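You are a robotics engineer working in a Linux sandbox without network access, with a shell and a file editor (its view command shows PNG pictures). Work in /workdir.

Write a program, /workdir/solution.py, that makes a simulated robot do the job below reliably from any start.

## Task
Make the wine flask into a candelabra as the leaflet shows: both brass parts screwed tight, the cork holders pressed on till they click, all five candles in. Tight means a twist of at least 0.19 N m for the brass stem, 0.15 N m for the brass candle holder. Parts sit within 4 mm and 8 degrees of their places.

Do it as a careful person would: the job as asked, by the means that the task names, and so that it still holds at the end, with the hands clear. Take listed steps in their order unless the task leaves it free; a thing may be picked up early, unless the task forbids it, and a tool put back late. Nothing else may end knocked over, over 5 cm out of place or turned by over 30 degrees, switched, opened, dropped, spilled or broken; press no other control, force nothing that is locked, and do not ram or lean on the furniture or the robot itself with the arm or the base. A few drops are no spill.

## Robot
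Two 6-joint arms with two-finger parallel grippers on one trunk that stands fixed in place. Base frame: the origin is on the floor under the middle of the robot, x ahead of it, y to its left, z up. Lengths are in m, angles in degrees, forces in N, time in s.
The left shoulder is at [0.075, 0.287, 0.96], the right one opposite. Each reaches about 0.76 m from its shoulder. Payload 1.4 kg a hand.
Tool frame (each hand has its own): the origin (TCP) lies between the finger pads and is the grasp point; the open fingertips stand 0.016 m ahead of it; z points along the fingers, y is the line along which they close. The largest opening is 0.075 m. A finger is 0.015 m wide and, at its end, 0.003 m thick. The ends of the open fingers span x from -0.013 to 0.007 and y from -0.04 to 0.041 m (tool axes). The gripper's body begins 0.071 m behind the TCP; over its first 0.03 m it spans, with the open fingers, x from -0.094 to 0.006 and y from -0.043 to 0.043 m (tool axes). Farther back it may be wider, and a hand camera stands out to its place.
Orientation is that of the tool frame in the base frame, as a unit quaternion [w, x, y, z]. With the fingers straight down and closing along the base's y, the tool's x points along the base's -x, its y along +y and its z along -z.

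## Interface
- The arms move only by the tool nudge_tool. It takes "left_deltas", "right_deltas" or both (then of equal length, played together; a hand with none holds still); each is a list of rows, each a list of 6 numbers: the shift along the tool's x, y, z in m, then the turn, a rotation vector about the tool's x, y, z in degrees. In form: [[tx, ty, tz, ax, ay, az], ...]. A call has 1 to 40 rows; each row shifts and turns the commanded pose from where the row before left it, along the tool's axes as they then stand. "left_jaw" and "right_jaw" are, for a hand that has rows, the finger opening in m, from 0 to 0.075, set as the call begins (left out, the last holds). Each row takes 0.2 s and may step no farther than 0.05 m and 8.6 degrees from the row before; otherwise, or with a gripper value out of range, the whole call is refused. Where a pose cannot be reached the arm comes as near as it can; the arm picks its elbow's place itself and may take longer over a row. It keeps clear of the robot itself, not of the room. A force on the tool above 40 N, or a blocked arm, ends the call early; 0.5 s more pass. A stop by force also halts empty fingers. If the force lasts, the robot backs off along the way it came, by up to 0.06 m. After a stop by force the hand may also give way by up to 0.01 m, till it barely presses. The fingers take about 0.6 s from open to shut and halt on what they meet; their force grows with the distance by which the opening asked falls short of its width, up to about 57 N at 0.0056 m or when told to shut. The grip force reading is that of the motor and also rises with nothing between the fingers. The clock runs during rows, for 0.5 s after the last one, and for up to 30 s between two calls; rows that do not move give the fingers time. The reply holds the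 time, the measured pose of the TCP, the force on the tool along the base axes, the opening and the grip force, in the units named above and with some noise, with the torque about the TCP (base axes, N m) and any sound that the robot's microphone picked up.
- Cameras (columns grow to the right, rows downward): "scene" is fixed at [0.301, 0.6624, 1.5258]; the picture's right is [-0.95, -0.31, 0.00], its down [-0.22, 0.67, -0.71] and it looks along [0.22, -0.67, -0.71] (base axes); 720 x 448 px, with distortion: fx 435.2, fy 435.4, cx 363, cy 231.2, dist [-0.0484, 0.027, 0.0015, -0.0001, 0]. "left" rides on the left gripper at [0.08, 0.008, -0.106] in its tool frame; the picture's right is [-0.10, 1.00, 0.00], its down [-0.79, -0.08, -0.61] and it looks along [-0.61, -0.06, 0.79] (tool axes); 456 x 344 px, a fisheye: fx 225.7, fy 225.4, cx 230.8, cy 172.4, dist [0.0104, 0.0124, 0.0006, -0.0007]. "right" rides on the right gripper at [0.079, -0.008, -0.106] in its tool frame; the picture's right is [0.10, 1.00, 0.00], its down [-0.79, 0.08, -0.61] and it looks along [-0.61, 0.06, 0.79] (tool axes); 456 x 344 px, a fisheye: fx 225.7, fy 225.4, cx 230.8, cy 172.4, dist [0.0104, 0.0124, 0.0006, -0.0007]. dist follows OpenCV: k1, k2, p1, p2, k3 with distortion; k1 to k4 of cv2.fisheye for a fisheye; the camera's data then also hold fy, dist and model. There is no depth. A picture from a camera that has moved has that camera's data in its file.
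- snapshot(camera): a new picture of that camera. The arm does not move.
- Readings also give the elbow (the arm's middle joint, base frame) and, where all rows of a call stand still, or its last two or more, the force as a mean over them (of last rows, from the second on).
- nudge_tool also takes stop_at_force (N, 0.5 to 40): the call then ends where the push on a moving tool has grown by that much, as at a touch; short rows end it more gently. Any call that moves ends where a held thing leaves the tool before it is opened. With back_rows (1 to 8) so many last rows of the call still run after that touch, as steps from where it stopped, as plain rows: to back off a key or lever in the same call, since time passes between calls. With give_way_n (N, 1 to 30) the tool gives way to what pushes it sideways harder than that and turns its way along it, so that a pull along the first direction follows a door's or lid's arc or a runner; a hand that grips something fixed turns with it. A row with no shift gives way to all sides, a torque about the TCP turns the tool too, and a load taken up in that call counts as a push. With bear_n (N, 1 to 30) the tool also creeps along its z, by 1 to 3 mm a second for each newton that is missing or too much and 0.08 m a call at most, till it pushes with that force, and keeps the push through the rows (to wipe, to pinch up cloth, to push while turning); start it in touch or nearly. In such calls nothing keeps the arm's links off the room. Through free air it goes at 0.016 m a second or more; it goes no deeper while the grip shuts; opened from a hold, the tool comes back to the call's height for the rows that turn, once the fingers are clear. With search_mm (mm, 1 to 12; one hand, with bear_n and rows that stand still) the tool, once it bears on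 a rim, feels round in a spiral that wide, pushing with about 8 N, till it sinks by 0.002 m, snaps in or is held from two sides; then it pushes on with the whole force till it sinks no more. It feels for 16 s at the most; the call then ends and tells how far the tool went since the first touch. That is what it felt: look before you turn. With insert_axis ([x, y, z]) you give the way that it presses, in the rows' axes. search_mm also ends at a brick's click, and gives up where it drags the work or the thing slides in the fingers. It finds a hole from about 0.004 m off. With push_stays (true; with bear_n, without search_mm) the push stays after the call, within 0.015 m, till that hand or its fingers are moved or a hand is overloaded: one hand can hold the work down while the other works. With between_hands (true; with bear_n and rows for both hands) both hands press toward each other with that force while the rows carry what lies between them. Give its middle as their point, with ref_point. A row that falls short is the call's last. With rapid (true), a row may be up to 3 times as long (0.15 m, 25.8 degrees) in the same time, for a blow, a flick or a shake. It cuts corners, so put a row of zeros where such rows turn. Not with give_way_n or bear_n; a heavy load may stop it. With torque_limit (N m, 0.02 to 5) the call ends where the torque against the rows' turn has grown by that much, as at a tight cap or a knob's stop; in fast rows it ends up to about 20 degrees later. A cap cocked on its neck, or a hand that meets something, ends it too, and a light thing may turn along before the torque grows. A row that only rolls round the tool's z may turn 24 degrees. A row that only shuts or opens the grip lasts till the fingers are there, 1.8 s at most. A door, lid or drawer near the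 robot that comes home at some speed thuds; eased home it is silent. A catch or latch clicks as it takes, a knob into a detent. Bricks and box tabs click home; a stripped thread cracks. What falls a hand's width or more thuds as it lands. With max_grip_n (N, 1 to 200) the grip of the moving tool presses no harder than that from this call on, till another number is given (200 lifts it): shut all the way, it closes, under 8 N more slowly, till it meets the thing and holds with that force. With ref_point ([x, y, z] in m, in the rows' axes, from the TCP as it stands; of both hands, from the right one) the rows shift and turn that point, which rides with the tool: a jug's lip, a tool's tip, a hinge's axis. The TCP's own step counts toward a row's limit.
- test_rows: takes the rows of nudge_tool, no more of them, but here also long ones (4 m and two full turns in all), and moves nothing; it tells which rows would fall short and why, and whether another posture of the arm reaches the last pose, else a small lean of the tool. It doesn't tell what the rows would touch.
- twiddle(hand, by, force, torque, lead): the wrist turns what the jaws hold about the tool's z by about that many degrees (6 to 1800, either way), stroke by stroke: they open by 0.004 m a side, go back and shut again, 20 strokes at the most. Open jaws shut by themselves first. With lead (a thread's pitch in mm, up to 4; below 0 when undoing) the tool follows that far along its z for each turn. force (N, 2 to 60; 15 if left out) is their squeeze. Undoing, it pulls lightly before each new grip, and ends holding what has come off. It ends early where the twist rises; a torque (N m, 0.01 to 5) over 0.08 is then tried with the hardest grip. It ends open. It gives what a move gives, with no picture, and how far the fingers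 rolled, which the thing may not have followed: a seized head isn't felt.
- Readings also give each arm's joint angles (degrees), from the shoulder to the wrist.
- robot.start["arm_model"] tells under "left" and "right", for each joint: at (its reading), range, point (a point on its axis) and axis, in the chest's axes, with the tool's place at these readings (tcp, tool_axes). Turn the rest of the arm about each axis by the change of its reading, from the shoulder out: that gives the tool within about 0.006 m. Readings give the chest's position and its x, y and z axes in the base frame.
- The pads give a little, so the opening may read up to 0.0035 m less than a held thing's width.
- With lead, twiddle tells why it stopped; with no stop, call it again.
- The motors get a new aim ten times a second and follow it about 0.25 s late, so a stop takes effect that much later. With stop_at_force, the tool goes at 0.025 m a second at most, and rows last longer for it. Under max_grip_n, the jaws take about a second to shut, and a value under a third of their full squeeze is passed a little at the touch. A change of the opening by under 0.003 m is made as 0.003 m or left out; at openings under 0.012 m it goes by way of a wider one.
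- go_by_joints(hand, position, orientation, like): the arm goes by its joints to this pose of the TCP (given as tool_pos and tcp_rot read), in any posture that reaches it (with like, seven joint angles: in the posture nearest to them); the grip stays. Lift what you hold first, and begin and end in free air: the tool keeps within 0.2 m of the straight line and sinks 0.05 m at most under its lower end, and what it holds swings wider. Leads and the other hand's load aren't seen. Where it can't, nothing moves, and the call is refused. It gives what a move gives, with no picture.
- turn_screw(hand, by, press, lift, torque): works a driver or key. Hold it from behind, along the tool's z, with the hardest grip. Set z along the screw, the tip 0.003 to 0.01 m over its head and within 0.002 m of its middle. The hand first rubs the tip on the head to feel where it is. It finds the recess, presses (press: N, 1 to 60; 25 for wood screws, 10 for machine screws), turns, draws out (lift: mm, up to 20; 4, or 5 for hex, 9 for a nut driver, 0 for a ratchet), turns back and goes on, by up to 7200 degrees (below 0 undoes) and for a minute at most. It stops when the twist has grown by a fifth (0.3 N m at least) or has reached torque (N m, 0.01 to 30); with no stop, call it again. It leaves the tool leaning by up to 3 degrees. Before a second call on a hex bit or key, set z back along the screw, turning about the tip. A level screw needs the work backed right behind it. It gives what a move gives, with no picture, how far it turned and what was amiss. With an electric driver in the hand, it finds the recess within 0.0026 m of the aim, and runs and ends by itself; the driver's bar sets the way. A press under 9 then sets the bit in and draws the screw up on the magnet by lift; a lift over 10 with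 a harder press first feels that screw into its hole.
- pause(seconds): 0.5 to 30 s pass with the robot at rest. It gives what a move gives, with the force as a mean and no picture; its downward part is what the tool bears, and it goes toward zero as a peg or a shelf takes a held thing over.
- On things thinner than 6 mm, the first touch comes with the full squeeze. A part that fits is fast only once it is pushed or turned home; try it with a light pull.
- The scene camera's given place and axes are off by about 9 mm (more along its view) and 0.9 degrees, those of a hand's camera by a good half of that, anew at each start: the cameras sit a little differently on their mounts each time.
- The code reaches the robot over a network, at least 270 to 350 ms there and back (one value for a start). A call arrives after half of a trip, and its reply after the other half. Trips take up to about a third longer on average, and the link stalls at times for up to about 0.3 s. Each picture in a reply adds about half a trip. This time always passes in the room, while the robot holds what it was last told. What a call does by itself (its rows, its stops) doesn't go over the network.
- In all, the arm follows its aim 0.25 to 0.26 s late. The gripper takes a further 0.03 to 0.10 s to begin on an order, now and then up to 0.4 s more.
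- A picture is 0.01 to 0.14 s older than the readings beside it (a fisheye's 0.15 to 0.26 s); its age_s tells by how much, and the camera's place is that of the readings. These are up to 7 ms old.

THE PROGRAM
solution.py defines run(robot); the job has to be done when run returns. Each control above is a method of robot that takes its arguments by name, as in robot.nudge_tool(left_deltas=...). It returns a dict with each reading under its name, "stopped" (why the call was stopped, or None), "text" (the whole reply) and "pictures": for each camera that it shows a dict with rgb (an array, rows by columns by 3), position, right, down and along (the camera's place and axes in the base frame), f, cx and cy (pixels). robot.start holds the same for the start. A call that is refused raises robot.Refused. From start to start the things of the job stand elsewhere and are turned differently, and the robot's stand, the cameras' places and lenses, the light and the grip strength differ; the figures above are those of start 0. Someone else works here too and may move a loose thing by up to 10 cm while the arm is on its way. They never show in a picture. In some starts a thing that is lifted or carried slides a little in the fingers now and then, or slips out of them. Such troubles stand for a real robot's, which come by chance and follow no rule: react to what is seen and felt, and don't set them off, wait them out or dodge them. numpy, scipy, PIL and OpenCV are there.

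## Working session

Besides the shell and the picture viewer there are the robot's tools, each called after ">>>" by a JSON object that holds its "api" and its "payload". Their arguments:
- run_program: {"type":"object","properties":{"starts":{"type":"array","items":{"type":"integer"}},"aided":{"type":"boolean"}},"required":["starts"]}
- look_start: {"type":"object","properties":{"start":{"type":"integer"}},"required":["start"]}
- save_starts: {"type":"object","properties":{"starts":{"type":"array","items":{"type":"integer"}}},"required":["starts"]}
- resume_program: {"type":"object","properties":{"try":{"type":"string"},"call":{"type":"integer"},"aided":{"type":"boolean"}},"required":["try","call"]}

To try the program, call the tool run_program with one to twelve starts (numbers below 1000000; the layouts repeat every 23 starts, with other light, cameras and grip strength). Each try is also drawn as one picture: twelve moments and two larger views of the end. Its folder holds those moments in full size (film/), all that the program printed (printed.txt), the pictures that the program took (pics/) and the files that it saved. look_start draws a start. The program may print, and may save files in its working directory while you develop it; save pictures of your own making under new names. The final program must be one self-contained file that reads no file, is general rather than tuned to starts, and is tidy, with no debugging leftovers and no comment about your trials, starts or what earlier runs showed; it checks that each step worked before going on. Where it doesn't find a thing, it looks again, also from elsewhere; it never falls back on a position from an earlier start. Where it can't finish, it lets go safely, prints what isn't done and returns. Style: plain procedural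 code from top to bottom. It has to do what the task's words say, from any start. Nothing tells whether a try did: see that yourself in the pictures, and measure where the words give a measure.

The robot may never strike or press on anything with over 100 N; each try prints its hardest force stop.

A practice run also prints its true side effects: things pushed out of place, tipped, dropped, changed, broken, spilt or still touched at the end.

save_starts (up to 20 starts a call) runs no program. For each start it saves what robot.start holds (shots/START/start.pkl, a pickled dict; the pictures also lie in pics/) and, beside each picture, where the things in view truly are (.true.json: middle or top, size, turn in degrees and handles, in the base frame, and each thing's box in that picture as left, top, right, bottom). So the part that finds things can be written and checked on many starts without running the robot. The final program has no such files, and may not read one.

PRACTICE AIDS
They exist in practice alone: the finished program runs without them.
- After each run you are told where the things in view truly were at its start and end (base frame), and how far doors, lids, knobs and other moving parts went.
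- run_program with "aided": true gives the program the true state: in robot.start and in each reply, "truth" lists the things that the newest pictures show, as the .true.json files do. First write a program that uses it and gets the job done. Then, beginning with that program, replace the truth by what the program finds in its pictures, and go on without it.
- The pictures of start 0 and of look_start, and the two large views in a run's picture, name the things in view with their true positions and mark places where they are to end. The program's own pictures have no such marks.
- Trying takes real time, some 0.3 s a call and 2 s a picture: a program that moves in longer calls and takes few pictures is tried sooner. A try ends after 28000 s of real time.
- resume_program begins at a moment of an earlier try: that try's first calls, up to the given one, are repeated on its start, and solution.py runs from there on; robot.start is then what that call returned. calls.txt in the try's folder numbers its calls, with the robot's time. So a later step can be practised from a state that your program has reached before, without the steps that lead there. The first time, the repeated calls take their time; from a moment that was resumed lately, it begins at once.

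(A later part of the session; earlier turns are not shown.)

```bash
cd /workdir && cat src/a_kin.py src/b_motion.py
```

```text
"""Makes the wine flask into a candelabra. Lengths are in mm, angles in degrees, in the base frame."""
from functools import cache

import cv2
import numpy as np
from scipy.linalg import block_diag
from scipy.sparse.csgraph import dijkstra
from scipy.spatial import ConvexHull
from scipy.spatial.distance import cdist
from scipy.spatial.transform import Rotation

# ---------------------------------------------------------------- geometry and kinematics

HANDS = ('left', 'right')
SIDE = {'left': -1.0, 'right': 1.0}
OTHER = {'left': 'right', 'right': 'left'}
SHOULDER = {hand: np.array([60.0, -300 * SIDE[hand], 960.0]) for hand in HANDS}
LIMITS = np.array([[-148, 173], [-88, 118], [2, 175], [-88, 88], [2, 178], [-118, 118.0]])
WRIST_TO_TCP = np.array([44.0, 0.0, 166.3])
UP = np.array([0.0, 0.0, 1.0])
TABLE = 740.0
DICE = np.random.default_rng(0)


def norm(v):
    return np.linalg.norm(v, axis=-1)


def unit(v):
    return v / (norm(v)[..., None] + 1e-12)


def wrap(angle, period=360):
    return (angle + period / 2) % period - period / 2


def heading(v):
    return np.degrees(np.arctan2(v[..., 1], v[..., 0]))


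def level(angle):
    """The level unit vector with this heading."""
    return spin(2, angle)[..., 0]


def turn(vector):
    return cv2.Rodrigues(np.radians(np.asarray(vector, float)))[0]


def turn_vector(matrix):
    return np.degrees(Rotation.from_matrix(matrix).as_rotvec())


def between(a, b):
    return np.degrees(np.arctan2(norm(np.cross(a, b)), np.vecdot(a, b)))


def turn_onto(a, b):
    """The shortest turn that takes direction a to direction b."""
    return turn(unit(np.cross(a, b)) * between(a, b))


def spin(axis, angle):
    """Turns about a coordinate axis, for one angle or an array of them."""
    a = np.radians(angle)
    i, j = (axis + 1) % 3, (axis + 2) % 3
    R = np.zeros(np.shape(a) + (3, 3))
    R[..., axis, axis] = 1
    R[..., i, i] = R[..., j, j] = np.cos(a)
    R[..., j, i] = np.sin(a)
    R[..., i, j] = -R[..., j, i]
    return R


def attitude(yaw, pitch, roll=0):
    """Tool axes: at pitch 0 the fingers point down, at 90 they point level toward yaw."""
    return spin(2, yaw) @ spin(1, 180 - pitch) @ spin(2, roll)


def chain(hand, q):
    """Shoulder, elbow, forearm end, wrist and TCP, and the tool's axes, at joint angles q."""
    s = SIDE[hand]
    R = spin(2, s * q[..., 0])
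    points = [SHOULDER[hand] + R @ [20.0, 0, 0]]
    for angle, link in ((q[..., 1], [0, 0, 264.0]), (q[..., 2] - 90, [245.0, 0, 60]), (q[..., 3], [74.0, 0, 0])):
        R = R @ spin(1, angle)
        points.append(points[-1] + R @ link)
    R = R @ spin(2, s * (90 - q[..., 4])) @ spin(0, s * q[..., 5]) @ spin(1, 90)
    return points + [points[-1] + R @ WRIST_TO_TCP], R


def forward(hand, q):
    points, R = chain(hand, q)
    return points[-1], R


def inverse(hand, p, R):
    """Joint angles for a tool pose, and how far they are from a limit (below 0: out of reach)."""
    s = SIDE[hand]
    wrist = p - R @ WRIST_TO_TCP - SHOULDER[hand]
    swing = heading(wrist)
    A = spin(2, -swing) @ R
    aside = np.degrees(np.arcsin(np.clip(A[..., 1, 2], -1, 1)))
    dip = -heading(A[..., ::2, 2])
    roll = heading((spin(2, -aside) @ spin(1, -dip) @ A)[..., 1:, 1])
    span = np.stack([norm(wrist[..., :2]) - 20, wrist[..., 2]], -1) - 74 * level(-dip)[..., :2]
    upper, lower = 264.0, np.hypot(245, 60)
    c = (norm(span) ** 2 - upper ** 2 - lower ** 2) / (2 * upper * lower)
    bend = np.degrees(np.arccos(np.clip(c, -1, 1)))
    shoulder = 90 - heading(span) - heading(lower * level(bend) + [upper, 0, 0])
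    elbow = bend + np.degrees(np.arctan2(60, 245))
    q = np.stack([s * swing, shoulder, elbow, dip - shoulder - elbow + 90, 90 - s * aside, s * roll], -1)
    return q, np.minimum(leeway(q), bend - 15 - 100 * np.maximum(c - 1, 0))


def leeway(q):
    return np.minimum(q - LIMITS[:, 0], LIMITS[:, 1] - q).min(-1)


def nudged(values):
    """The values, then copies with each in turn a hundredth larger."""
    return values[..., None, :] + 0.01 * np.eye(values.shape[-1] + 1)[:, 1:]


def jacobian(hand, q, point=(0, 0, 0)):
    """How a point of the tool shifts, and how the tool turns, for each degree of each joint."""
    p, R = forward(hand, nudged(q))
    p = p + R @ np.asarray(point, float)
    return np.c_[p[1:] - p[0], turn_vector(R[1:] @ R[0].T)].T / 0.01


def gravity(hand, q):
    """About the torque (N m) that the arm's weight puts on each joint."""
    (shoulder, elbow, fore, wrist, _), R = chain(hand, nudged(q))
    mass_height = (0.6 * shoulder + 1.02 * elbow + 0.52 * fore + 1.27 * wrist + R @ [8.0, 0, 59])[..., 2]
    return -9.8e-3 * (mass_height[..., 1:] - mass_height[..., :1]) / np.radians(0.01)


# ---------------------------------------------------------------- the arms

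FRICTION = np.array([0.42, 1.45, 1.0, 1.0, 0.7, 0.9])      # how far a moving joint trails its command
BACKLASH = np.array([0.19, 0.05, 0.05, 0.07, 0.15, 0.1])   # how far its reading is ahead of it then
STIFFNESS = np.radians([80, 80, 80, 10, 10, 10])           # N m for each degree of lag
MIDDLE = np.array([0, 20, 90, 40, 90, 0])
OPEN = 75.0
ARM = {}
JOB = {}


def begin_arms(robot):
    JOB['robot'] = robot
    for hand in HANDS:
        ARM[hand] = dict(errors=np.zeros(29), friction=FRICTION.copy(), load=0.0, held=None)
    take_readings(robot.start)
    for hand in HANDS:
        anchor(hand)


def anchor(hand):
    """Commands the pose that the arm has, so that the program knows where the next rows begin."""
    arm = ARM[hand]
    arm['command'] = np.clip(arm['read'], LIMITS[:, 0] + 1, LIMITS[:, 1] - 1)
    p, R = forward(hand, arm['command'])
    try:
        take_readings(JOB['robot'].go_by_joints(
            hand=hand, position=(p / 1000).tolist(), like=np.insert(arm['command'], 2, 0).tolist(),
            orientation=Rotation.from_matrix(R).as_quat(scalar_first=True).tolist()))
    except JOB['robot'].Refused as refusal:
        say('REFUSED', refusal)
        arm['command'] = arm['read'].copy()


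def take_readings(reply):
    """Joins the rounded joint angles and tool pose of a reply into finer joint angles."""
    for hand, arm in ARM.items():
        q = np.delete(np.array(reply[hand + '_joint angles'], float), 2)
        p, R = forward(hand, q)
        turned = turn_vector(Rotation.from_quat(reply[hand + '_tcp_rot'], scalar_first=True).as_matrix() @ R.T)
        J = jacobian(hand, q)
        miss = np.r_[np.array(reply[hand + '_tool_pos']) * 1000 - p, turned]
        arm['read'] = q + J.T @ np.linalg.solve(J @ J.T + 1.5 * np.eye(6), miss)
        arm['opening'] = reply[hand + '_opening'] * 1000
        arm['grip'] = reply[hand + '_gripper_force']


def lag(hand):
    return ARM[hand]['command'] - ARM[hand]['read']


def slack(trailing):
    return BACKLASH * np.tanh(1.6 * trailing / FRICTION)


def joints(hand):
    """The joint readings without the gears' backlash."""
    return ARM[hand]['read'] - slack(lag(hand))


def joint_errors(hand, q, errors):
    """Offset, sag under weight, scale error and play of each joint."""
    offset, sag, scale = errors[..., :6], errors[..., 6:12], errors[..., 12:18]
    return offset + sag * gravity(hand, q) + scale * (q - MIDDLE) / 100 + errors[..., 23:]


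def true_pose(hand, q, errors):
    """Where the tool is, given the errors of the joints and the shift and lean of the arm's base."""
    p, R = forward(hand, q + joint_errors(hand, q, errors))
    lean = spin(0, errors[..., 21]) @ spin(1, errors[..., 22])
    return SHOULDER[hand] + errors[..., 18:21] + np.matvec(lean, p - SHOULDER[hand]), lean @ R


def tool(hand):
    return true_pose(hand, joints(hand), ARM[hand]['errors'])


def aim(hand, p, R):
    """The joint readings that put the tool truly at this pose, and their margin."""
    errors = ARM[hand]['errors']
    lean = spin(0, errors[21]) @ spin(1, errors[22])
    q, margin = inverse(hand, SHOULDER[hand] + (p - SHOULDER[hand] - errors[18:21]) @ lean, lean.T @ R)
    q = q - joint_errors(hand, q - errors[:6], errors)
    return q, np.minimum(margin, leeway(q))


def bearing(hand, q):
    """The lag that bears the hand's load."""
    return ARM[hand]['load'] * np.degrees(jacobian(hand, q)[2]) / 1000 / STIFFNESS


def play(hand, commands, still=1, jaw=None, pace=1.0, **options):
    """Sends joint commands as rows of nudge_tool, and returns the text of the replies."""
    arm = ARM[hand]
    path = [arm['command']]
    for q in commands:
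        q = np.clip(q, LIMITS[:, 0] + 0.2, LIMITS[:, 1] - 0.2)
        p, R = forward(hand, np.linspace(path[-1], q, 9))
        rows = 8 * max(norm(np.diff(p, axis=0)).max() / 45, norm(turn_vector(R[:-1].mT @ R[1:])).max() / 8)
        path += list(np.linspace(path[-1], q, int(rows / pace) + 2)[1:])
    path += [path[-1]] * still
    p, R = forward(hand, np.array(path))
    rows = np.c_[np.einsum('nij,ni->nj', R[:-1], np.diff(p, axis=0)) / 1000, turn_vector(R[:-1].mT @ R[1:])]
    if jaw is not None:
        options[hand + '_jaw'] = float(np.clip(jaw, 0, OPEN)) / 1000
    text = ''
    for first in range(0, len(rows), 40):
        reply = JOB['robot'].nudge_tool(**{hand + '_deltas': rows[first:first + 40].round(9).tolist()}, **options)
        take_readings(reply)
        text += reply['text']
        arm['moved'] = True
        arm['command'] = path[min(first + 40, len(rows))]
        if reply['stopped'] or 'short' in reply['text']:
            anchor(hand)
            raise RuntimeError('the %s arm was stopped: %s' % (hand, reply['stopped'] or reply['text']))
    return text


def grip(hand, opening, force=200, still=2):
    return play(hand, [], still=still, jaw=opening, max_grip_n=force)


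def follow(hand, path, **options):
    """Leads the joints slowly along a path, each command ahead of it by the joint's friction."""
    arm = ARM[hand]
    last = joints(hand)
    trailing = lag(hand) - bearing(hand, last)
    run = np.zeros(6)
    commands = []
    for q in path:
        moving = abs(q - last) > 0.04
        way = np.sign(q - last) * moving
        trailing = np.where(moving, way * arm['friction'], trailing)
        run = np.where(way * run < 0, 0, run) + (q - last) * moving
        for place in ([q] if commands else [last, q]):
            commands.append(place + trailing + slack(trailing) + bearing(hand, place))
        last = np.where(moving, q, last)
    text = play(hand, commands, **options)
    seen = np.clip((lag(hand) - bearing(hand, last)) * np.sign(run), 0.4 * FRICTION, 1.7 * FRICTION)
    arm['friction'] += 0.7 * (seen - arm['friction']) * (abs(run) > 0.5)
    return text


def glide(hand, p, R, step=8.0, **options):
    """Moves the tool along a straight line, slower toward its end."""
    p0, R0 = tool(hand)
    swing = turn_vector(R @ R0.T)
    count = int(1.4 * max(norm(p - p0), 4 * norm(swing)) / step) + 2
    shares = 1 - np.linspace(1, 0, count + 1)[1:] ** 1.5
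    return follow(hand, [aim(hand, p0 + s * (p - p0), turn(s * swing) @ R0)[0] for s in shares], **options)


def creep(hand, step):
    """Turns some joints by a small step; the others are eased into their friction, where they stay."""
    arm = ARM[hand]
    now = joints(hand)
    trailing = lag(hand) - bearing(hand, now)
    way = np.sign(step)
    lead = np.where(way, way * np.clip(way * trailing, 0.8 * arm['friction'], 2.5 * FRICTION), 0.3 * trailing)
    first = np.where((way != 0) | (abs(trailing) > 0.7 * FRICTION), now + bearing(hand, now) + lead + slack(lead),
                     arm['command'])
    play(hand, [first + share * step for share in (0, 0.5, 1)])


def trim(hand, point, target, tolerance=0.3, rise=1.0):
    """Brings a point of the tool to the target with the smooth wrist joints; the shoulder sets the height."""
    for _ in range(6):
        p, R = tool(hand)
        miss = target - p - R @ point
        if norm(miss[:2]) < tolerance and abs(miss[2]) < rise:
            return True
        step = np.zeros(6)
        J = jacobian(hand, joints(hand), point)
        used, rows = ([3, 4], 2) if abs(miss[2]) < rise else ([1, 3, 4], 3)
        step[used] = np.clip(np.linalg.solve(J[:rows, used], miss[:rows]), -3, 3)
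        creep(hand, step * (abs(step) * norm(J[:3].T) > 0.6 * tolerance))
    return False
```

```bash
cd /workdir && cat src/c_shapes.py src/d_scene.py
```

```text
# ---------------------------------------------------------------- shapes

STEP = 1.0                                  # spacing of the points along an edge
FACETS = level(np.arange(24) * 15.0)


def along(a, b):
    """Evenly spaced points between a and b."""
    count = int(norm(b - a) / STEP) + 1
    return a + np.outer((np.arange(count) + 0.5) / count, b - a)


def lathe(*profile, x=0.0, sign=1, rims=(0, -1)):
    """Convex pieces turned about an upright axis from (radius, height) pairs; sign -1 makes a hollow."""
    profile = np.array(profile, float)
    pieces = []
    for (r0, z0), (r1, z1) in zip(profile, profile[1:]):
        slope = (r1 - r0) / (z1 - z0)
        walls = np.c_[FACETS - slope * UP, slope * z0 - 0.99 * r0 - x * FACETS[:, 0]]
        sides = along(np.array([x, r0, z0, slope]), np.array([x, r1, z1, slope]))
        pieces.append(dict(sign=[sign], planes=[np.r_[walls, [[0, 0, -1, z0], [0, 0, 1, -z1]]]], sides=sides,
                           bounds=[[x, 0, (z0 + z1) / 2, 0, 0, (z1 - z0) / 2, max(r0, r1)]]))
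    for r, z in profile[list(rims)]:
        out = level(np.linspace(0, 360, int(2 * np.pi * r / STEP), endpoint=False))
        pieces.append(dict(edges=np.c_[r * out + [x, 0, z], np.cross(UP, out)]))
    return pieces


def loft(*sections, sign=1):
    """Convex pieces between level rectangles, each given as (z, x0, x1, y0, y1)."""
    rings = np.array([[(x0, y0, z), (x1, y0, z), (x1, y1, z), (x0, y1, z)] for z, x0, x1, y0, y1 in sections], float)
    lines = [(ring[k - 1], ring[k]) for ring in rings[[0, -1]] for k in range(4)]
    pieces = []
    for lower, upper in zip(rings, rings[1:]):
        corners = np.r_[lower, upper]
        lines += zip(lower, upper)
        pieces.append(dict(sign=[sign], planes=[np.resize(ConvexHull(corners).equations, (26, 4))],
                           bounds=[np.r_[corners.min(0) + corners.max(0), np.ptp(corners, axis=0), 0] / 2]))
    return pieces + [dict(edges=along(np.r_[a, unit(b - a)], np.r_[b, unit(b - a)])) for a, b in lines]


def drum(radius, z0, z1, **options):
    return lathe((radius, z0), (radius, z1), **options)


def bore(radius, z0, z1, **options):
    return drum(radius, z0, z1, sign=-1, **options)


def block(length, width, z0, z1, sign=1):
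    return loft(*[(z, -length / 2, length / 2, -width / 2, width / 2) for z in (z0, z1)], sign=sign)


def shape(pieces, colour=None, coloured_from=-np.inf):
    """Joins pieces. The colour is given by the lowest and highest hue, saturation and brightness."""
    empty = dict(sign=np.zeros(0), planes=np.zeros((0, 26, 4)), bounds=np.zeros((0, 7)),
                 edges=np.zeros((0, 6)), sides=np.zeros((0, 4)))
    joined = {key: np.concatenate([none] + [piece.get(key, none) for piece in pieces]) for key, none in empty.items()}
    bounds = joined['bounds'] = joined['bounds'][joined['sign'] > 0]
    half = bounds[:, 3:6] + bounds[:, 6:] * [1, 1, 0]
    low, high = (bounds[:, :3] - half).min(0), (bounds[:, :3] + half).max(0)
    points = np.random.default_rng(0).uniform(np.maximum(low, [-np.inf, -np.inf, coloured_from]), high, (600, 3))
    inside = ((joined['planes'] @ np.c_[points, np.ones(600)].T).max(1) < -2).any(0)
    return dict(joined, colour=colour, core=points[inside][:40], middle=(low + high) / 2, size=high - low)


@cache
def fingers(opening, stout=0):
    sections = np.array(FINGER) + [2 * stout, -2 * stout, stout, opening / 2, opening / 2 + stout]
    return shape(loft(*sections) + loft(*sections * [1, 1, 1, -1, -1]), ((-60, 0, 0), (300, 1, 0.55)))


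def wooden_arm(notch, web, colour):
    pegs = drum(3, 14, 26.4, x=PEG) + drum(3, 14, 26.4, x=-PEG)
    return shape(block(200, 18, 0, 14) + block(18.4, 18, *notch, sign=-1) + bore(3.45, *web) + pegs, colour)


FINGER = (-63.5, -97, 8, 2.2, 23.6), (-56.5, -60, 8.9, 2.1, 23.2), (-14.8, -27, 7.9, 0, 6.4), (12.5, -7.6, 7, 0, 2)
PALM = shape(loft(*[(z, -75, -14, -30, 30) for z in (-200, -100)], *[(z, -105, 8, -55, 55) for z in (-90, -61)]))
PEG = 86.0
SLOTS = np.arange(-2, 3) * 36.0
BRASS = (33, 0.48, 0.1), (75, 1, 9)
WOOD = (28, 0.3, 0.35), (58, 0.68, 9)
CANDLE = lathe((6.5, 0), (6.5, 75), (1.5, 83.5), rims=(0,))
SHAPES = {
    'flask': shape(lathe((50, 0), (53.5, 12), (58, 28), (63, 46), (64.2, 62), (61.3, 80), (58, 101), rims=(0,))
                   + lathe((52, 101), (47, 110), (35.4, 123), (23.5, 136), (16.4, 151), (13.7, 163), (13.2, 176),
                           rims=(0,))
                   + drum(15.9, 176, 182, rims=()) + drum(13.1, 182, 201, rims=(1,)) + bore(8.6, 182, 201, rims=(1,)),
                   ((75, 0.1, 0.08), (150, 0.6, 0.5)), coloured_from=105),
    'stem': shape(drum(18, 0, 22) + bore(14.5, 0, 16, rims=(0,)) + drum(3, 22, 82, rims=(1,)), BRASS),
    'pan': shape(drum(29, 0, 10) + bore(27.4, 2.5, 10, rims=(0,)) + drum(9, 2.5, 10.4, rims=(1,))
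                 + bore(3.3, 0, 10.4), ((5, 0.33, 0.2), (31, 1, 9))),
    'dark': wooden_arm((7, 14), (0, 7), ((5, 0.18, 0.12), (60, 0.62, 0.7))),
    'pale': wooden_arm((0, 7), (7, 14), WOOD),
    'bead': shape(lathe((10.5, 0), (13, 7), (13, 17), (10.5, 24)) + bore(3.3, 0, 24), ((-35, 0.15, 0.1), (12, 0.7, 1))),
    'dish': shape(drum(22, 0, 9) + bore(20.4, 2, 9, rims=(0,)) + bore(3.4, 0, 2), ((-60, 0, 0.45), (300, 0.11, 9))),
    'holder': shape(drum(13.8, 0, 28) + bore(7.2, 12, 28, rims=(1,)) + bore(3.3, 0, 10, rims=(0,)), BRASS),
    'cork': shape(drum(12, 0, 28) + bore(7.2, 12, 28, rims=(1,)) + bore(3.3, 0, 10, rims=(0,)),
                  ((25, 0.28, 0.15), (64, 0.85, 9))),
    'red': shape(CANDLE, ((-25, 0.4, 0.1), (17, 1, 9))),
    'white': shape(CANDLE, ((-60, 0, 0.4), (110, 0.25, 9))),
    'rack': shape(block(184, 44, 0, 21), WOOD),
}


# ---------------------------------------------------------------- what is where: a Kalman filter over arms and things

THINGS = []
ERROR_SPREAD = np.r_[[1.2, 1.2, 1.2, 2.5, 2.5, 3], [0, .05, .12, .2, .25, .2], [.3] * 6, [5, 3, 3], [.4, .4]]
ERROR_MEAN = np.r_[[0] * 6, [0, .05, 0, .4, .6, .1], [.25, .35, .9, .5, .25, 0], [0, 0, 0], [0, 0]]
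PLAY = np.array([0.15, 0.15, 0.15, 0.2, 0.2, 0.2])          # what a joint may be off by from one pose to the next
ON_TABLE = np.array([1, 1, 0.005, 0.01, 0.01, 0.4])         # how a thing that stands on the table may be off


def begin_scene(pictures):
    JOB['spread'] = np.diag(np.tile(np.r_[ERROR_SPREAD, PLAY], 2) ** 2)
    for number, hand in enumerate(HANDS):
        arm, picture = ARM[hand], pictures[hand]
        arm.update(at=slice(29 * number, 29 * number + 29), errors=np.r_[ERROR_MEAN, np.zeros(6)], looked=joints(hand))
        p, R = forward(hand, arm['read'])
        axes = Rotation.from_matrix(np.c_[picture['right'], picture['down'], picture['along']]).as_matrix()
        mount = (np.array(picture['position']) * 1000 - p) @ R, R.T @ axes
        arm['camera'] = place(dict(number=-1), hand, *mount, [5, 4, 5, 0.45, 0.45, 0.45])
        for kind, form in (('fingers', fingers(arm['opening'])), ('palm', PALM)):
            arm[kind] = place(dict(number=-1, kind=kind, form=form), hand, np.zeros(3), np.eye(3), np.zeros(6))


def place(thing, parent, p, R, spread):
    """Sets a thing's pose on its parent (None, a hand or a thing), and how far off it may be."""
    if 'at' not in thing:
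        thing['at'] = slice(len(JOB['spread']), len(JOB['spread']) + 6)
        JOB['spread'] = np.pad(JOB['spread'], (0, 6))
    thing.update(parent=parent, p=np.array(p, float), R=R)
    JOB['spread'][thing['at']] = JOB['spread'][:, thing['at']] = 0
    loosen(thing, spread)
    return thing


def add(kind, parent, p, R, spread):
    thing = dict(number=len(JOB['spread']), kind=kind, form=SHAPES[kind], belief=0.0, tints=[], mounted=False)
    THINGS.append(place(thing, parent, p, R, spread))
    return thing


def hang(thing, parent, spread):
    """Lets a thing ride on another parent from now on."""
    (p, R), (origin, axes) = pose(thing), pose(parent)
    place(thing, parent, (p - origin) @ axes, axes.T @ R, spread)


def loosen(thing, spread):
    JOB['spread'][thing['at'], thing['at']] += np.diag(np.square(spread))


def pose(node):
    if node is None:
        return np.zeros(3), np.eye(3)
    if isinstance(node, str):
        return tool(node)
    p, R = pose(node['parent'])
    return p + R @ node['p'], R @ node['R']


def spot(node, point):
    p, R = pose(node)
    return p + R @ np.asarray(point, float)


def middle(thing):
    return spot(thing, thing['form']['middle'])


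def every(*kinds):
    return [thing for thing in THINGS if thing['kind'] in kinds]


def others(*things):
    return [thing for thing in THINGS if thing not in things]


def forget(thing):
    THINGS[:] = [other for other in others(thing) if other['parent'] is not thing]


def clearance(points, things):
    """About how far each point is from the nearest of these things."""
    least = np.full(points.shape[:-1], 70.0)
    for thing in things:
        form, (p, R) = thing['form'], pose(thing)
        local = (points - p) @ R
        near = (abs(local - form['middle']) < form['size'] / 2 + 70).all(-1)
        beyond = abs(local[near][:, None] - form['bounds'][:, :3]) - form['bounds'][:, 3:6]
        aside = norm(beyond[..., :2].clip(0)) - form['bounds'][:, 6]
        least[near] = np.minimum(least[near], np.hypot(aside.clip(0), beyond[..., 2].clip(0)).min(1, initial=70))
    return least


def sensitivity(node, point):
    """How a point that rides on the node shifts, and how the node turns, with each unknown."""
    J = np.zeros((6, len(JOB['spread'])))
    while isinstance(node, dict):
        R = pose(node['parent'])[1]
        lever = np.radians(np.cross(R.T, point - pose(node)[0]).T)
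        J[:, node['at']] = np.block([[R, lever], [np.zeros((3, 3)), R]])
        node = node['parent']
    if node:
        p, R = true_pose(node, joints(node), nudged(ARM[node]['errors']))
        p = p + R @ ((point - p[0]) @ R[0])
        J[:, ARM[node]['at']] = np.c_[p[1:] - p[0], turn_vector(R[1:] @ R[0].T)].T / 0.01
    return J


def learn(J, spread, weight, pull):
    """Kalman update from a fit with these normal equations; spread is what was expected of the fit."""
    gain = JOB['spread'] @ J.T @ np.linalg.inv(np.eye(len(J)) + weight @ spread)
    change = gain @ pull
    JOB['spread'] -= gain @ weight @ J @ JOB['spread']
    JOB['spread'] = (JOB['spread'] + JOB['spread'].T) / 2
    for arm in ARM.values():
        arm['errors'] = arm['errors'] + change[arm['at']]
    for thing in THINGS + [arm['camera'] for arm in ARM.values()]:
        thing['p'] = thing['p'] + change[thing['at']][:3]
        thing['R'] = turn(change[thing['at']][3:]) @ thing['R']


def allow_for_play():
    """The farther an arm has gone since the last picture, the less is known of its joints' play."""
    for hand, arm in ARM.items():
        kept = np.exp(-norm(joints(hand) - arm['looked']) / 25 - 0.3 * arm.pop('moved', 0))
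        play_at = np.arange(29)[23:] + arm['at'].start
        arm['errors'][23:] *= kept
        JOB['spread'][play_at] *= kept
        JOB['spread'][:, play_at] *= kept
        loosen(arm, np.sqrt(1 - kept ** 2) * np.r_[0.01 * ERROR_SPREAD, PLAY])
        arm['looked'] = joints(hand)
        arm['fingers']['form'] = fingers(arm['opening'])
```

```bash
cd /workdir && cat src/e_vision.py src/f_survey.py
```

```text
# ---------------------------------------------------------------- matching shapes to pictures

def develop(hand, raw):
    """Prepares a hand camera's picture: its edges by direction, its colours and its rays."""
    rgb = np.asarray(raw['rgb'], np.float32)
    picture = dict(hand=hand, camera=ARM[hand]['camera'], focal=np.array([raw['f'], raw['fy']]),
                   centre=np.array([raw['cx'], raw['cy']]), bend=np.r_[1, raw['dist']][::-1])
    tone = cv2.GaussianBlur(130 * (rgb / 130) ** 1.9, (0, 0), 0.6) + 25
    tone = picture['tone'] = 2.5 * tone - 1.5 * tone.mean(2, keepdims=True)
    light = 32 * cv2.blur(tone, (5, 5)).mean(2, keepdims=True)
    dx, dy = (cv2.Scharr(tone, -1, *order) / light for order in ((1, 0), (0, 1)))
    across = np.array([((c * dx + s * dy) ** 2).sum(2) for c, s, _ in level(np.arange(8) * 22.5).astype(np.float32)])
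    picture['edges'] = across / (across + 3 * np.roll(across, 4, 0) + 0.05 ** 2)
    pixels = np.stack(np.meshgrid(np.arange(rgb.shape[1]), np.arange(rgb.shape[0])), -1)
    flat = (pixels - picture['centre']) / picture['focal']
    angles = np.linspace(0, 1.5, 200)
    angle = np.interp(norm(flat), angles * np.polyval(picture['bend'], angles ** 2), angles)[..., None]
    picture['rays'] = np.concatenate([unit(flat) * np.sin(angle), np.cos(angle)], -1)
    picture['framed'] = framed(picture, pixels)
    smooth = cv2.GaussianBlur(rgb, (0, 0), 0.8) + 1
    hsv = cv2.cvtColor(smooth, cv2.COLOR_RGB2HSV)
    green = cv2.inRange(hsv, (130, 0.15, 50), (175, 0.35, 256)) > 0
    if green.sum() > 2000:
        ARM[hand]['white'] = np.median(smooth[green], 0) / [0.78, 1, 0.89]
    hsv = cv2.cvtColor(smooth / np.float32(ARM[hand].get('white', 140)), cv2.COLOR_RGB2HSV)
    hsv[..., 0] = wrap(hsv[..., 0] - 120) + 120
    picture['hsv'] = hsv
    return picture


def coloured(picture, colour):
    return cv2.inRange(picture['hsv'], *np.array(colour, float)) > 0


def framed(picture, pixels):
    size = picture['tone'].shape[1::-1]
    return ((pixels > 2) & (pixels < np.subtract(size, 3))).all(-1) & (norm(pixels - picture['centre']) < 245)


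def project(picture, eye, points):
    v = (points - eye[0]) @ eye[1]
    angle = np.arctan2(norm(v[..., :2]), v[..., 2])[..., None]
    return picture['centre'] + picture['focal'] * unit(v[..., :2]) * angle * np.polyval(picture['bend'], angle ** 2)


def behind(form, p, R, eye, points):
    """Which points are hidden from the eye by a shape at this pose."""
    start, ray = (eye - p) @ R, (points - eye) @ R
    share = np.clip(ray @ (form['middle'] - start) / norm(ray) ** 2, 0, 1)
    near = norm(start + share[:, None] * ray - form['middle']) < norm(form['size']) / 2
    if near.any():
        rate = form['planes'][..., :3] @ ray[near].T + 1e-9
        cut = -(form['planes'] @ np.r_[start, 1])[..., None] / rate
        through = np.where(rate > 0, cut, 1).min(1).clip(0, 1) - np.where(rate < 0, cut, 0).max(1).clip(0, 1)
        near[near] = form['sign'] @ through.clip(0) * norm(ray[near]) > 0.7
    return near


def blockers(hand, *but):
    """All that can be in the way of a hand's camera; the other hand's fingers are taken a little stouter."""
    things = others(*but) + [part for part in (ARM[hand]['fingers'], ARM[hand]['palm']) if part not in but]
    solids = [(thing['form'], *pose(thing)) for thing in things]
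    return solids + [(form, *tool(OTHER[hand])) for form in (PALM, fingers(round(ARM[OTHER[hand]]['opening']), 2))]


def in_sight(picture, eye, points, solids):
    clear = framed(picture, project(picture, eye, points))
    for solid in solids:
        clear[clear] = ~behind(*solid, eye[0], points[clear])
    return clear


def outline(form, p, R, eye):
    """Points and directions of the edges and silhouettes that a shape shows to the eye."""
    local = (eye - p) @ R
    stride = max(1, round(norm(local - form['middle']) / 100 / STEP))
    x, r, z, slope = form['sides'][::stride].T
    cosine = (r + slope * (local[2] - z)) / np.hypot(local[0] - x, local[1])
    rows = [form['edges'][::stride]]
    for side in (-1, 1):
        out = level(np.degrees(np.arctan2(local[1], local[0] - x) + side * np.arccos(cosine.clip(-1, 1))))
        rows.append(np.c_[r[:, None] * out + np.c_[x, 0 * x, z], slope[:, None] * out + UP][abs(cosine) < 1])
    rows = np.concatenate(rows)
    rows = rows[~behind(form, np.zeros(3), np.eye(3), local, rows[:, :3])]
    return p + rows[:, :3] @ R.T, rows[:, 3:] @ R.T


def nearest_edges(picture, pixels, normals, reach):
    """How far along each normal the picture has an edge, and how clear that edge is."""
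    steps = np.arange(-reach - 1, reach + 1.1, 0.5)
    sideways = np.array([-1, 0, 1])[:, None, None, None] * (normals[:, None, ::-1] * [1, -1])
    places = (pixels[:, None] + steps[:, None] * normals[:, None] + sideways).astype(np.float32)
    profile = np.mean([cv2.remap(picture['tone'], at, None, cv2.INTER_CUBIC, borderMode=cv2.BORDER_REPLICATE)
                       for at in places], 0)
    slope = norm(profile[:, 2:] - profile[:, :-2]) / profile.mean((1, 2))[:, None]
    before, here, after = slope[:, :-2], slope[:, 1:-1], slope[:, 2:]
    peak = here * ((here >= before) & (here > after))
    offset = steps[2:-2] + 0.25 * (after - before) / np.maximum(2 * here - before - after, 1e-6) * (peak > 0)
    best = np.arange(len(pixels)), (np.sqrt(peak) * np.exp(-(offset / reach) ** 2)).argmax(1)
    return offset[best], peak[best] ** 2 / (peak[best] ** 2 + 0.04 ** 2)


def leverage(normals):
    """Weights by which the few points at the ends of a long outline count as much as its sides."""
    weights = (normals @ np.linalg.inv(normals.T @ normals / len(normals) + 0.05 * np.eye(2)) * normals).sum(1)
    return weights / weights.sum()


def vote(picture, form, pixels, normals, core, motion):
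    """The mix of these motions at which the outline meets most edges and the core most of its colour."""
    mean = motion.mean(0)
    by_shift = mean @ np.linalg.inv(mean.T @ mean + 0.1 * np.eye(2))
    warp = np.matvec((np.eye(len(mean)) - by_shift @ mean.T) @ (motion - mean), normals)
    _, sizes, modes = np.linalg.svd(warp / np.sqrt(len(warp)), full_matrices=False)
    reach = np.minimum(3 * norm(mean.T) + 1, 45).astype(int)
    shifts = np.mgrid[-reach[0]:reach[0] + 1, -reach[1]:reach[1] + 1].reshape(2, -1).T
    last = np.subtract(picture['tone'].shape[1::-1], 1)
    base = -0.008 * norm(shifts @ by_shift.T) ** 2
    if len(core):
        x, y = (core.round().astype(int) + shifts[:, None]).clip(0, last).T
        base += 0.5 * coloured(picture, form['colour'])[y, x].mean(0)
    some = slice(None, None, len(pixels) // 200 + 1)
    way = (heading(normals[some]) / 22.5).round().astype(int)[:, None] % 8
    steps, results = min(int(1.3 * sizes[0]), 6), []
    for amount in np.arange(-steps, steps + 1) * 2.5 / max(steps, 2):
        x, y = ((pixels + amount * modes[0] @ motion)[some].round().astype(int) + shifts[:, None]).clip(0, last).T
        votes = leverage(normals[some]) @ picture['edges'][way, y, x] + base - 0.008 * amount ** 2
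        results.append((votes.max(), amount, by_shift @ shifts[votes.argmax()] + amount * modes[0]))
    return max(results)[2]


def fitting_error(form, R, ray, focal):
    """What blur, shadows and gleams may add to a fit's shift, turn and stoutness."""
    grain = norm(ray) / focal
    shift = (0.15 * grain) ** 2 * np.eye(3) + np.outer(ray, ray) * (0.4 * grain / form['size'].max()) ** 2
    turned = (55 * grain) ** 2 / (norm(form['size']) ** 2 - form['size'] ** 2)
    return block_diag(shift, R * turned @ R.T, 0.25 ** 2)


def match(picture, form, p, R, spread, solids, focus=None):
    """Fits a shape to the picture, from a pose that may be off by spread (shift and turn at its focus)."""
    eye = pose(picture['camera'])
    pivot = form['middle'] if focus is None else (focus - p) @ R
    centre = p + R @ pivot
    spread = np.pad(spread, (0, 1)) + fitting_error(form, R, centre - eye[0], picture['focal'][0])
    change = np.zeros(7)
    for reach in (0, 4, 3, 2, 1.5, 1.5):
        axes = turn(change[3:6]) @ R
        origin = centre + change[:3] - axes @ pivot
        points, directions = outline(form, origin, axes, eye[0])
        clear = in_sight(picture, eye, points, solids)
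        shown = clear.mean()
        if focus is not None:
            clear &= norm(points - focus) < 60
        if clear.sum() < 10:
            return dict(score=0, colour=0, shown=0, surprise=0)
        points, directions = points[clear], directions[clear]
        pixels = project(picture, eye, points)
        by_shift = (project(picture, eye, points[:, None] + 0.1 * np.eye(3)) - pixels[:, None]) / 0.1
        by_turn = np.radians(np.cross((points - centre - change[:3])[..., None], by_shift, axis=1))
        motion = np.concatenate([by_shift, by_turn], 1)
        normals = unit(np.vecmat(directions, by_shift))[:, ::-1] * [1, -1]
        core = origin + form['core'] @ axes.T
        core = project(picture, eye, core[in_sight(picture, eye, core, solids)])
        if not reach:
            unit_changes = np.linalg.cholesky(spread[:6, :6])
            change[:6] = unit_changes @ vote(picture, form, pixels, normals, core, unit_changes.T @ motion)
            continue
        outward = np.sign(((pixels - project(picture, eye, centre + change[:3])) * normals).sum(1))
        J = np.c_[np.matvec(motion, normals), outward]
        pixels = pixels + change[6].clip(-1, 1) * outward[:, None] * normals
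        offset, clarity = nearest_edges(picture, pixels, normals, reach)
        weights = clarity / (1 + (offset / (0.4 * reach)) ** 2) / (0.6 ** 2 + len(J) / 400)
        weight, pull = J.T * weights @ J, J.T * weights @ (offset + J @ change)
        change = spread @ np.linalg.solve(np.eye(7) + weight @ spread, pull)
    x, y = pixels.round().astype(int).T
    aligned = picture['edges'][(heading(normals) / 22.5).round().astype(int) % 8, y, x]
    x, y = core.round().astype(int).T
    return dict(points=points, normals=normals, J=J, weights=weights, change=change, p=origin, R=axes, spread=spread, weight=weight, pull=pull, shown=shown, pixels=pixels,
                score=leverage(normals) @ (np.sqrt(clarity * aligned) * np.exp(-offset ** 2)), core=core, offset=offset,
                colour=coloured(picture, form['colour'])[y, x].mean() if len(core) else 1,
                tint=np.median(picture['hsv'][y, x] @ [0.01, 1, 0]) if len(core) else 1,
                surprise=change @ np.linalg.solve(spread, change))


def track(picture, thing, focus=None, least=0.5, upsets=()):
    """Looks for a thing where it is expected, or else as upset by one of these spreads, and learns from a good fit."""
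    centre = middle(thing) if focus is None else focus
    J = sensitivity(thing, centre) - sensitivity(picture['camera'], centre)
    own, solids, best = J[:, thing['at']], blockers(picture['hand'], thing), None
    for upset in (np.zeros(6), *upsets):
        spread = J @ JOB['spread'] @ J.T + own * np.square(upset) @ own.T
        fit = match(picture, thing['form'], *pose(thing), spread, solids, focus)
        fit.update(upset=upset, merit=fit['score'] - 0.004 * fit['surprise'])
        if best is None or fit['merit'] > best['merit'] + 0.05:
            best = fit
    best['good'] = best['score'] > least and best['surprise'] < 30
    best['good'] &= thing['parent'] is not None or (best['colour'] > 0.3 and best['shown'] > 0.4)
    if best['good']:
        loosen(thing, best['upset'])
        learn(np.pad(J, ((0, 1), (0, 0))), best['spread'], best['weight'], best['pull'])
    note(picture, thing, best)
    return best


def photograph(hand):
    reply = JOB['robot'].snapshot(camera=hand)
    take_readings(reply)
    allow_for_play()
    return develop(hand, reply['pictures'][hand])


# ---------------------------------------------------------------- finding the things on the table

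KIT = dict(flask=1, rack=1, pan=1, bead=1, stem=1, pale=1, dark=1, dish=5, holder=1, cork=4, red=4, white=1)
TABLE_GREEN = (125, 0.14, 0.4), (178, 0.36, 9)
TABLE_LILAC = (235, 0.14, 0.4), (285, 0.4, 9)
PAPER = (-60, 0, 0.4), (300, 0.13, 9)
CELL = 5
GRID = np.stack(np.mgrid[100:950:CELL, -660:650:CELL, TABLE:TABLE + 1], -1)[:, :, 0]


def ground(picture, height=0.0):
    """Where each pixel's ray comes down to this height over the table."""
    eye, axes = pose(picture['camera'])
    rays = picture['rays'] @ axes.T
    return eye + rays * (TABLE + height - eye[2]) / np.minimum(rays[..., 2:], -0.01)


def bare(picture):
    return (coloured(picture, TABLE_GREEN) | coloured(picture, TABLE_LILAC)) & picture['framed']


def on_grid(layer, points):
    cells = ((points - GRID[0, 0])[..., :2] / CELL + 0.5).clip(0, np.subtract(layer.shape, 1)).astype(int)
    return layer[cells[..., 0], cells[..., 1]]


def depth_in(region):
    return CELL * cv2.distanceTransform(np.uint8(region), cv2.DIST_L2, 5).clip(0, 200)


def chart(picture):
    """Maps the table: how far each cell is from its edge, from anything on it and from the leaflet."""
    eye = pose(picture['camera'])
    layers = np.uint8(np.dstack([bare(picture), coloured(picture, PAPER)]))
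    layers = cv2.remap(layers, project(picture, eye, GRID).astype(np.float32), None, cv2.INTER_NEAREST)
    layers *= norm(GRID - eye[0])[..., None] < 2 * (eye[0][2] - TABLE)
    JOB['bare'] = JOB.get('bare', False) | (cv2.morphologyEx(layers[..., 0], cv2.MORPH_OPEN, np.ones((4, 4))) > 0)
    paper = cv2.morphologyEx(layers[..., 1], cv2.MORPH_CLOSE, np.ones((3, 3)))
    JOB['paper'] = JOB.get('paper', False) | (cv2.morphologyEx(paper, cv2.MORPH_OPEN, np.ones((4, 4))) > 0)
    table = np.zeros_like(paper)
    wide = np.argwhere(cv2.morphologyEx(np.uint8(JOB['bare']), cv2.MORPH_OPEN, np.ones((15, 15))))
    if len(wide):
        cv2.fillConvexPoly(table, cv2.convexHull(np.int32(wide[:, ::-1])), 1)
    _, labels, stats, _ = cv2.connectedComponentsWithStats(np.uint8(JOB['paper'] & ~JOB['bare']))
    leaflet = (labels > 0) & (stats[labels, cv2.CC_STAT_AREA] > 400) & (GRID[..., 0] > 450)
    JOB.update(inside=depth_in(np.pad(table[1:-1, 1:-1], 1)), free=depth_in(JOB['bare']), leaflet=depth_in(~leaflet))


def unexplained(picture):
    """The pixels that look at the table and show no known thing."""
    points = ground(picture)[::2, ::2]
    clear = on_grid(JOB['inside'], points) > 10
    clear[clear] = in_sight(picture, pose(picture['camera']), points[clear], blockers(picture['hand']))
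    return cv2.erode(cv2.resize(np.uint8(clear), picture['tone'].shape[1::-1]), np.ones((3, 3))) > 0


def settle(kind, centre, R):
    """The nearest pose in which a part with its middle over this point rests on the table."""
    form = SHAPES[kind]
    if abs(R[2, 2]) > 0.7:
        R = turn_onto(R[:, 2], np.sign(R[2, 2]) * UP) @ R
    elif kind in ('dark', 'pale'):
        R = turn_onto(R[:, 1], np.sign(R[2, 1]) * UP) @ R
    else:
        R = spin(2, heading(R[:, 2])) @ spin(1, 90)
    return np.r_[centre[:2], TABLE + abs(R[2]) @ form['size'] / 2] - R @ form['middle'], R


def resting(kind, points, fallen):
    """The poses in which a part may rest so as to cover these points."""
    form = SHAPES[kind]
    lengthwise = heading(np.linalg.eigh(np.cov(points[:, :2].T))[1][:, 1])
    ways = [spin(2, lengthwise)]
    if kind in ('red', 'white'):
        ways = list(spin(2, lengthwise + np.array([0, 180])) @ spin(1, 90))
    elif kind == 'stem' or (fallen and kind in ('bead', 'holder', 'cork')):
        ways += list(spin(2, np.arange(0, 360, 20)) @ spin(1, 90))
    elif fallen and kind in ('dark', 'pale'):
        ways += list(ways[0] @ spin(0, [-90, 90]))
    if fallen and kind in ('pan', 'dish', 'holder', 'cork', 'dark', 'pale'):
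        ways.append(ways[0] @ spin(0, 180))
    return [settle(kind, points.mean(0) + R @ (form['middle'] - form['core'].mean(0)), R) for R in ways]


def candidates(picture, kind, clear):
    """Fits of one kind of part to the patches of its colour that the table surrounds."""
    form, solids, eye = SHAPES[kind], blockers(picture['hand']), pose(picture['camera'])[0]
    alike = coloured(picture, form['colour'])
    patches = cv2.morphologyEx(np.uint8(alike & clear), cv2.MORPH_OPEN, np.ones((2, 2)))
    count, labels = cv2.connectedComponents(cv2.morphologyEx(patches, cv2.MORPH_CLOSE, np.ones((4, 4))))
    places = ground(picture, 125 if kind == 'flask' else 0.6 * form['size'].min())
    spread = np.diag((ON_TABLE * (12 + form['size'].max() / 25)) ** 2 + np.array([0, 0, 8, 2, 2, 0]) ** 2)
    for label in range(1, count):
        points = places[labels == label]
        extent = norm(np.ptp(points, axis=0)) / form['size'].max()
        if len(points) < 25 or not 0.4 < extent < 3.5 or norm(points.mean(0) - eye) > min(560, 3 * (eye[2] - TABLE)):
            continue
        fits = [match(picture, form, p, R, spread, solids) for p, R in resting(kind, points, kind in JOB['fallen'])]
        fit = dict(max(fits, key=lambda fit: (fit['score'] + 0.2 * fit['colour']) * (fit['shown'] > 0.7)), kind=kind)
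        note(picture, None, fit)
        if fit['shown'] > 0.7 and fit['score'] > 0.58 and fit['colour'] > 0.5:
            hull = cv2.fillConvexPoly(np.zeros_like(patches), cv2.convexHull(np.int32(fit['pixels'])), 1)
            ring = cv2.dilate(hull, np.ones((13, 13))) > cv2.dilate(hull, np.ones((7, 7)))
            if bare(picture)[ring].mean() > 0.35 + (alike & ~hull.astype(bool))[ring].mean():
                yield fit


def confirm(thing, fit):
    """Keeps count of how well a thing was seen, and tells brass from cork by its tint."""
    thing['belief'] = min(thing['belief'] + fit['score'], 2 + fit['score'])
    if thing['kind'] in ('holder', 'cork') and fit['shown'] > 0.8:
        thing['tints'].append(fit['tint'])
        thing['kind'] = 'holder' if np.mean(thing['tints']) > 1.03 else 'cork'
        thing['form'] = SHAPES[thing['kind']]


def discover(picture):
    """Adds the parts that the picture shows and that aren't known yet: first those that hide others."""
    eye = pose(picture['camera'])[0]
    small = ['stem', 'pan', 'bead', 'holder', 'cork', 'dish', *JOB['fallen'] & {'red', 'white'}]
    for kinds in (['flask'], ['rack', 'pale', 'dark'], small):
        clear = unexplained(picture)
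        fits = [fit for kind in kinds for fit in candidates(picture, kind, clear)]
        for fit in sorted(fits, key=lambda fit: 0.01 * fit['surprise'] - fit['score'] - 0.3 * fit['colour']):
            kind, form = fit['kind'], SHAPES[fit['kind']]
            ray = fit['p'] + fit['R'] @ form['middle'] - eye
            p, R = settle(kind, eye, fit['R'])
            p[:2] += ray[:2] * (p + R @ form['middle'] - eye)[2] / ray[2]
            if clearance(p + form['core'] @ R.T, THINGS).min() < 1:
                continue
            thing = add(kind, None, p, R, ON_TABLE * 5)
            J = sensitivity(picture['camera'], p) * (ON_TABLE > 0.1)[:, None]
            J[:, thing['at']] += np.eye(6)
            JOB['spread'][thing['at']] = J @ JOB['spread']
            JOB['spread'][:, thing['at']] = JOB['spread'] @ J.T
            for x in SLOTS if kind == 'rack' else ():
                add('red', thing, [x, 0, 5], np.eye(3), [0.5, 0.5, 0.3, 1, 1, 0])
            fit = track(picture, thing)
            if fit['good']:
                confirm(thing, fit)
            else:
                forget(thing)


def take_bearings(picture, *but):
    """Tracks what rests on the table, which tells where the camera truly is. Returns the things with their fits."""
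    eye = pose(picture['camera'])[0]
    near = [thing for kind in KIT for thing in every(kind)
            if thing['parent'] is None and thing not in but and norm(thing['p'] - eye) < 560]
    return [(thing, track(picture, thing, least=0.55)) for thing in near]


def study(picture):
    """Takes in all that a picture of the table shows."""
    hand = picture['hand']
    if not ARM[hand]['held']:
        track(picture, ARM[hand]['fingers'], least=0.45)
    for thing, fit in take_bearings(picture):
        if fit['good']:
            confirm(thing, fit)
        elif fit['shown'] > 0.8 and fit['score'] < 0.45 and not thing['mounted']:
            thing['belief'] -= 1.2 - fit['colour']
            if thing['belief'] < 0:
                forget(thing)
    chart(picture)
    discover(picture)
    for rack in every('rack'):
        candles = [thing for thing in THINGS if thing['parent'] is rack]
        if len(candles) == len(SLOTS):
            tell_white(picture, candles)
    eye = pose(picture['camera'])
    seen = norm(GRID - eye[0]) < min(520, 2.5 * (eye[0][2] - TABLE))
    seen[seen] = in_sight(picture, eye, GRID[seen], blockers(hand))
    JOB['unseen'] *= np.where(depth_in(seen) > 20, 0.2, 1)


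def tell_white(picture, candles):
    """The white candle is the one that has shown the least red."""
    eye, red = pose(picture['camera']), coloured(picture, SHAPES['red']['colour'])
    for candle in candles:
        points = np.linspace(spot(candle, 25 * UP), spot(candle, 70 * UP), 10)
        points = points[in_sight(picture, eye, points, blockers(picture['hand'], candle))]
        x, y = project(picture, eye, points).round().astype(int).T
        candle['tints'] += list(red[y, x] - 0.5)
    white = min(candles, key=lambda candle: sum(candle['tints']))
    for candle in candles:
        candle['kind'] = 'white' if candle is white else 'red'
        candle['form'] = SHAPES[candle['kind']]
```

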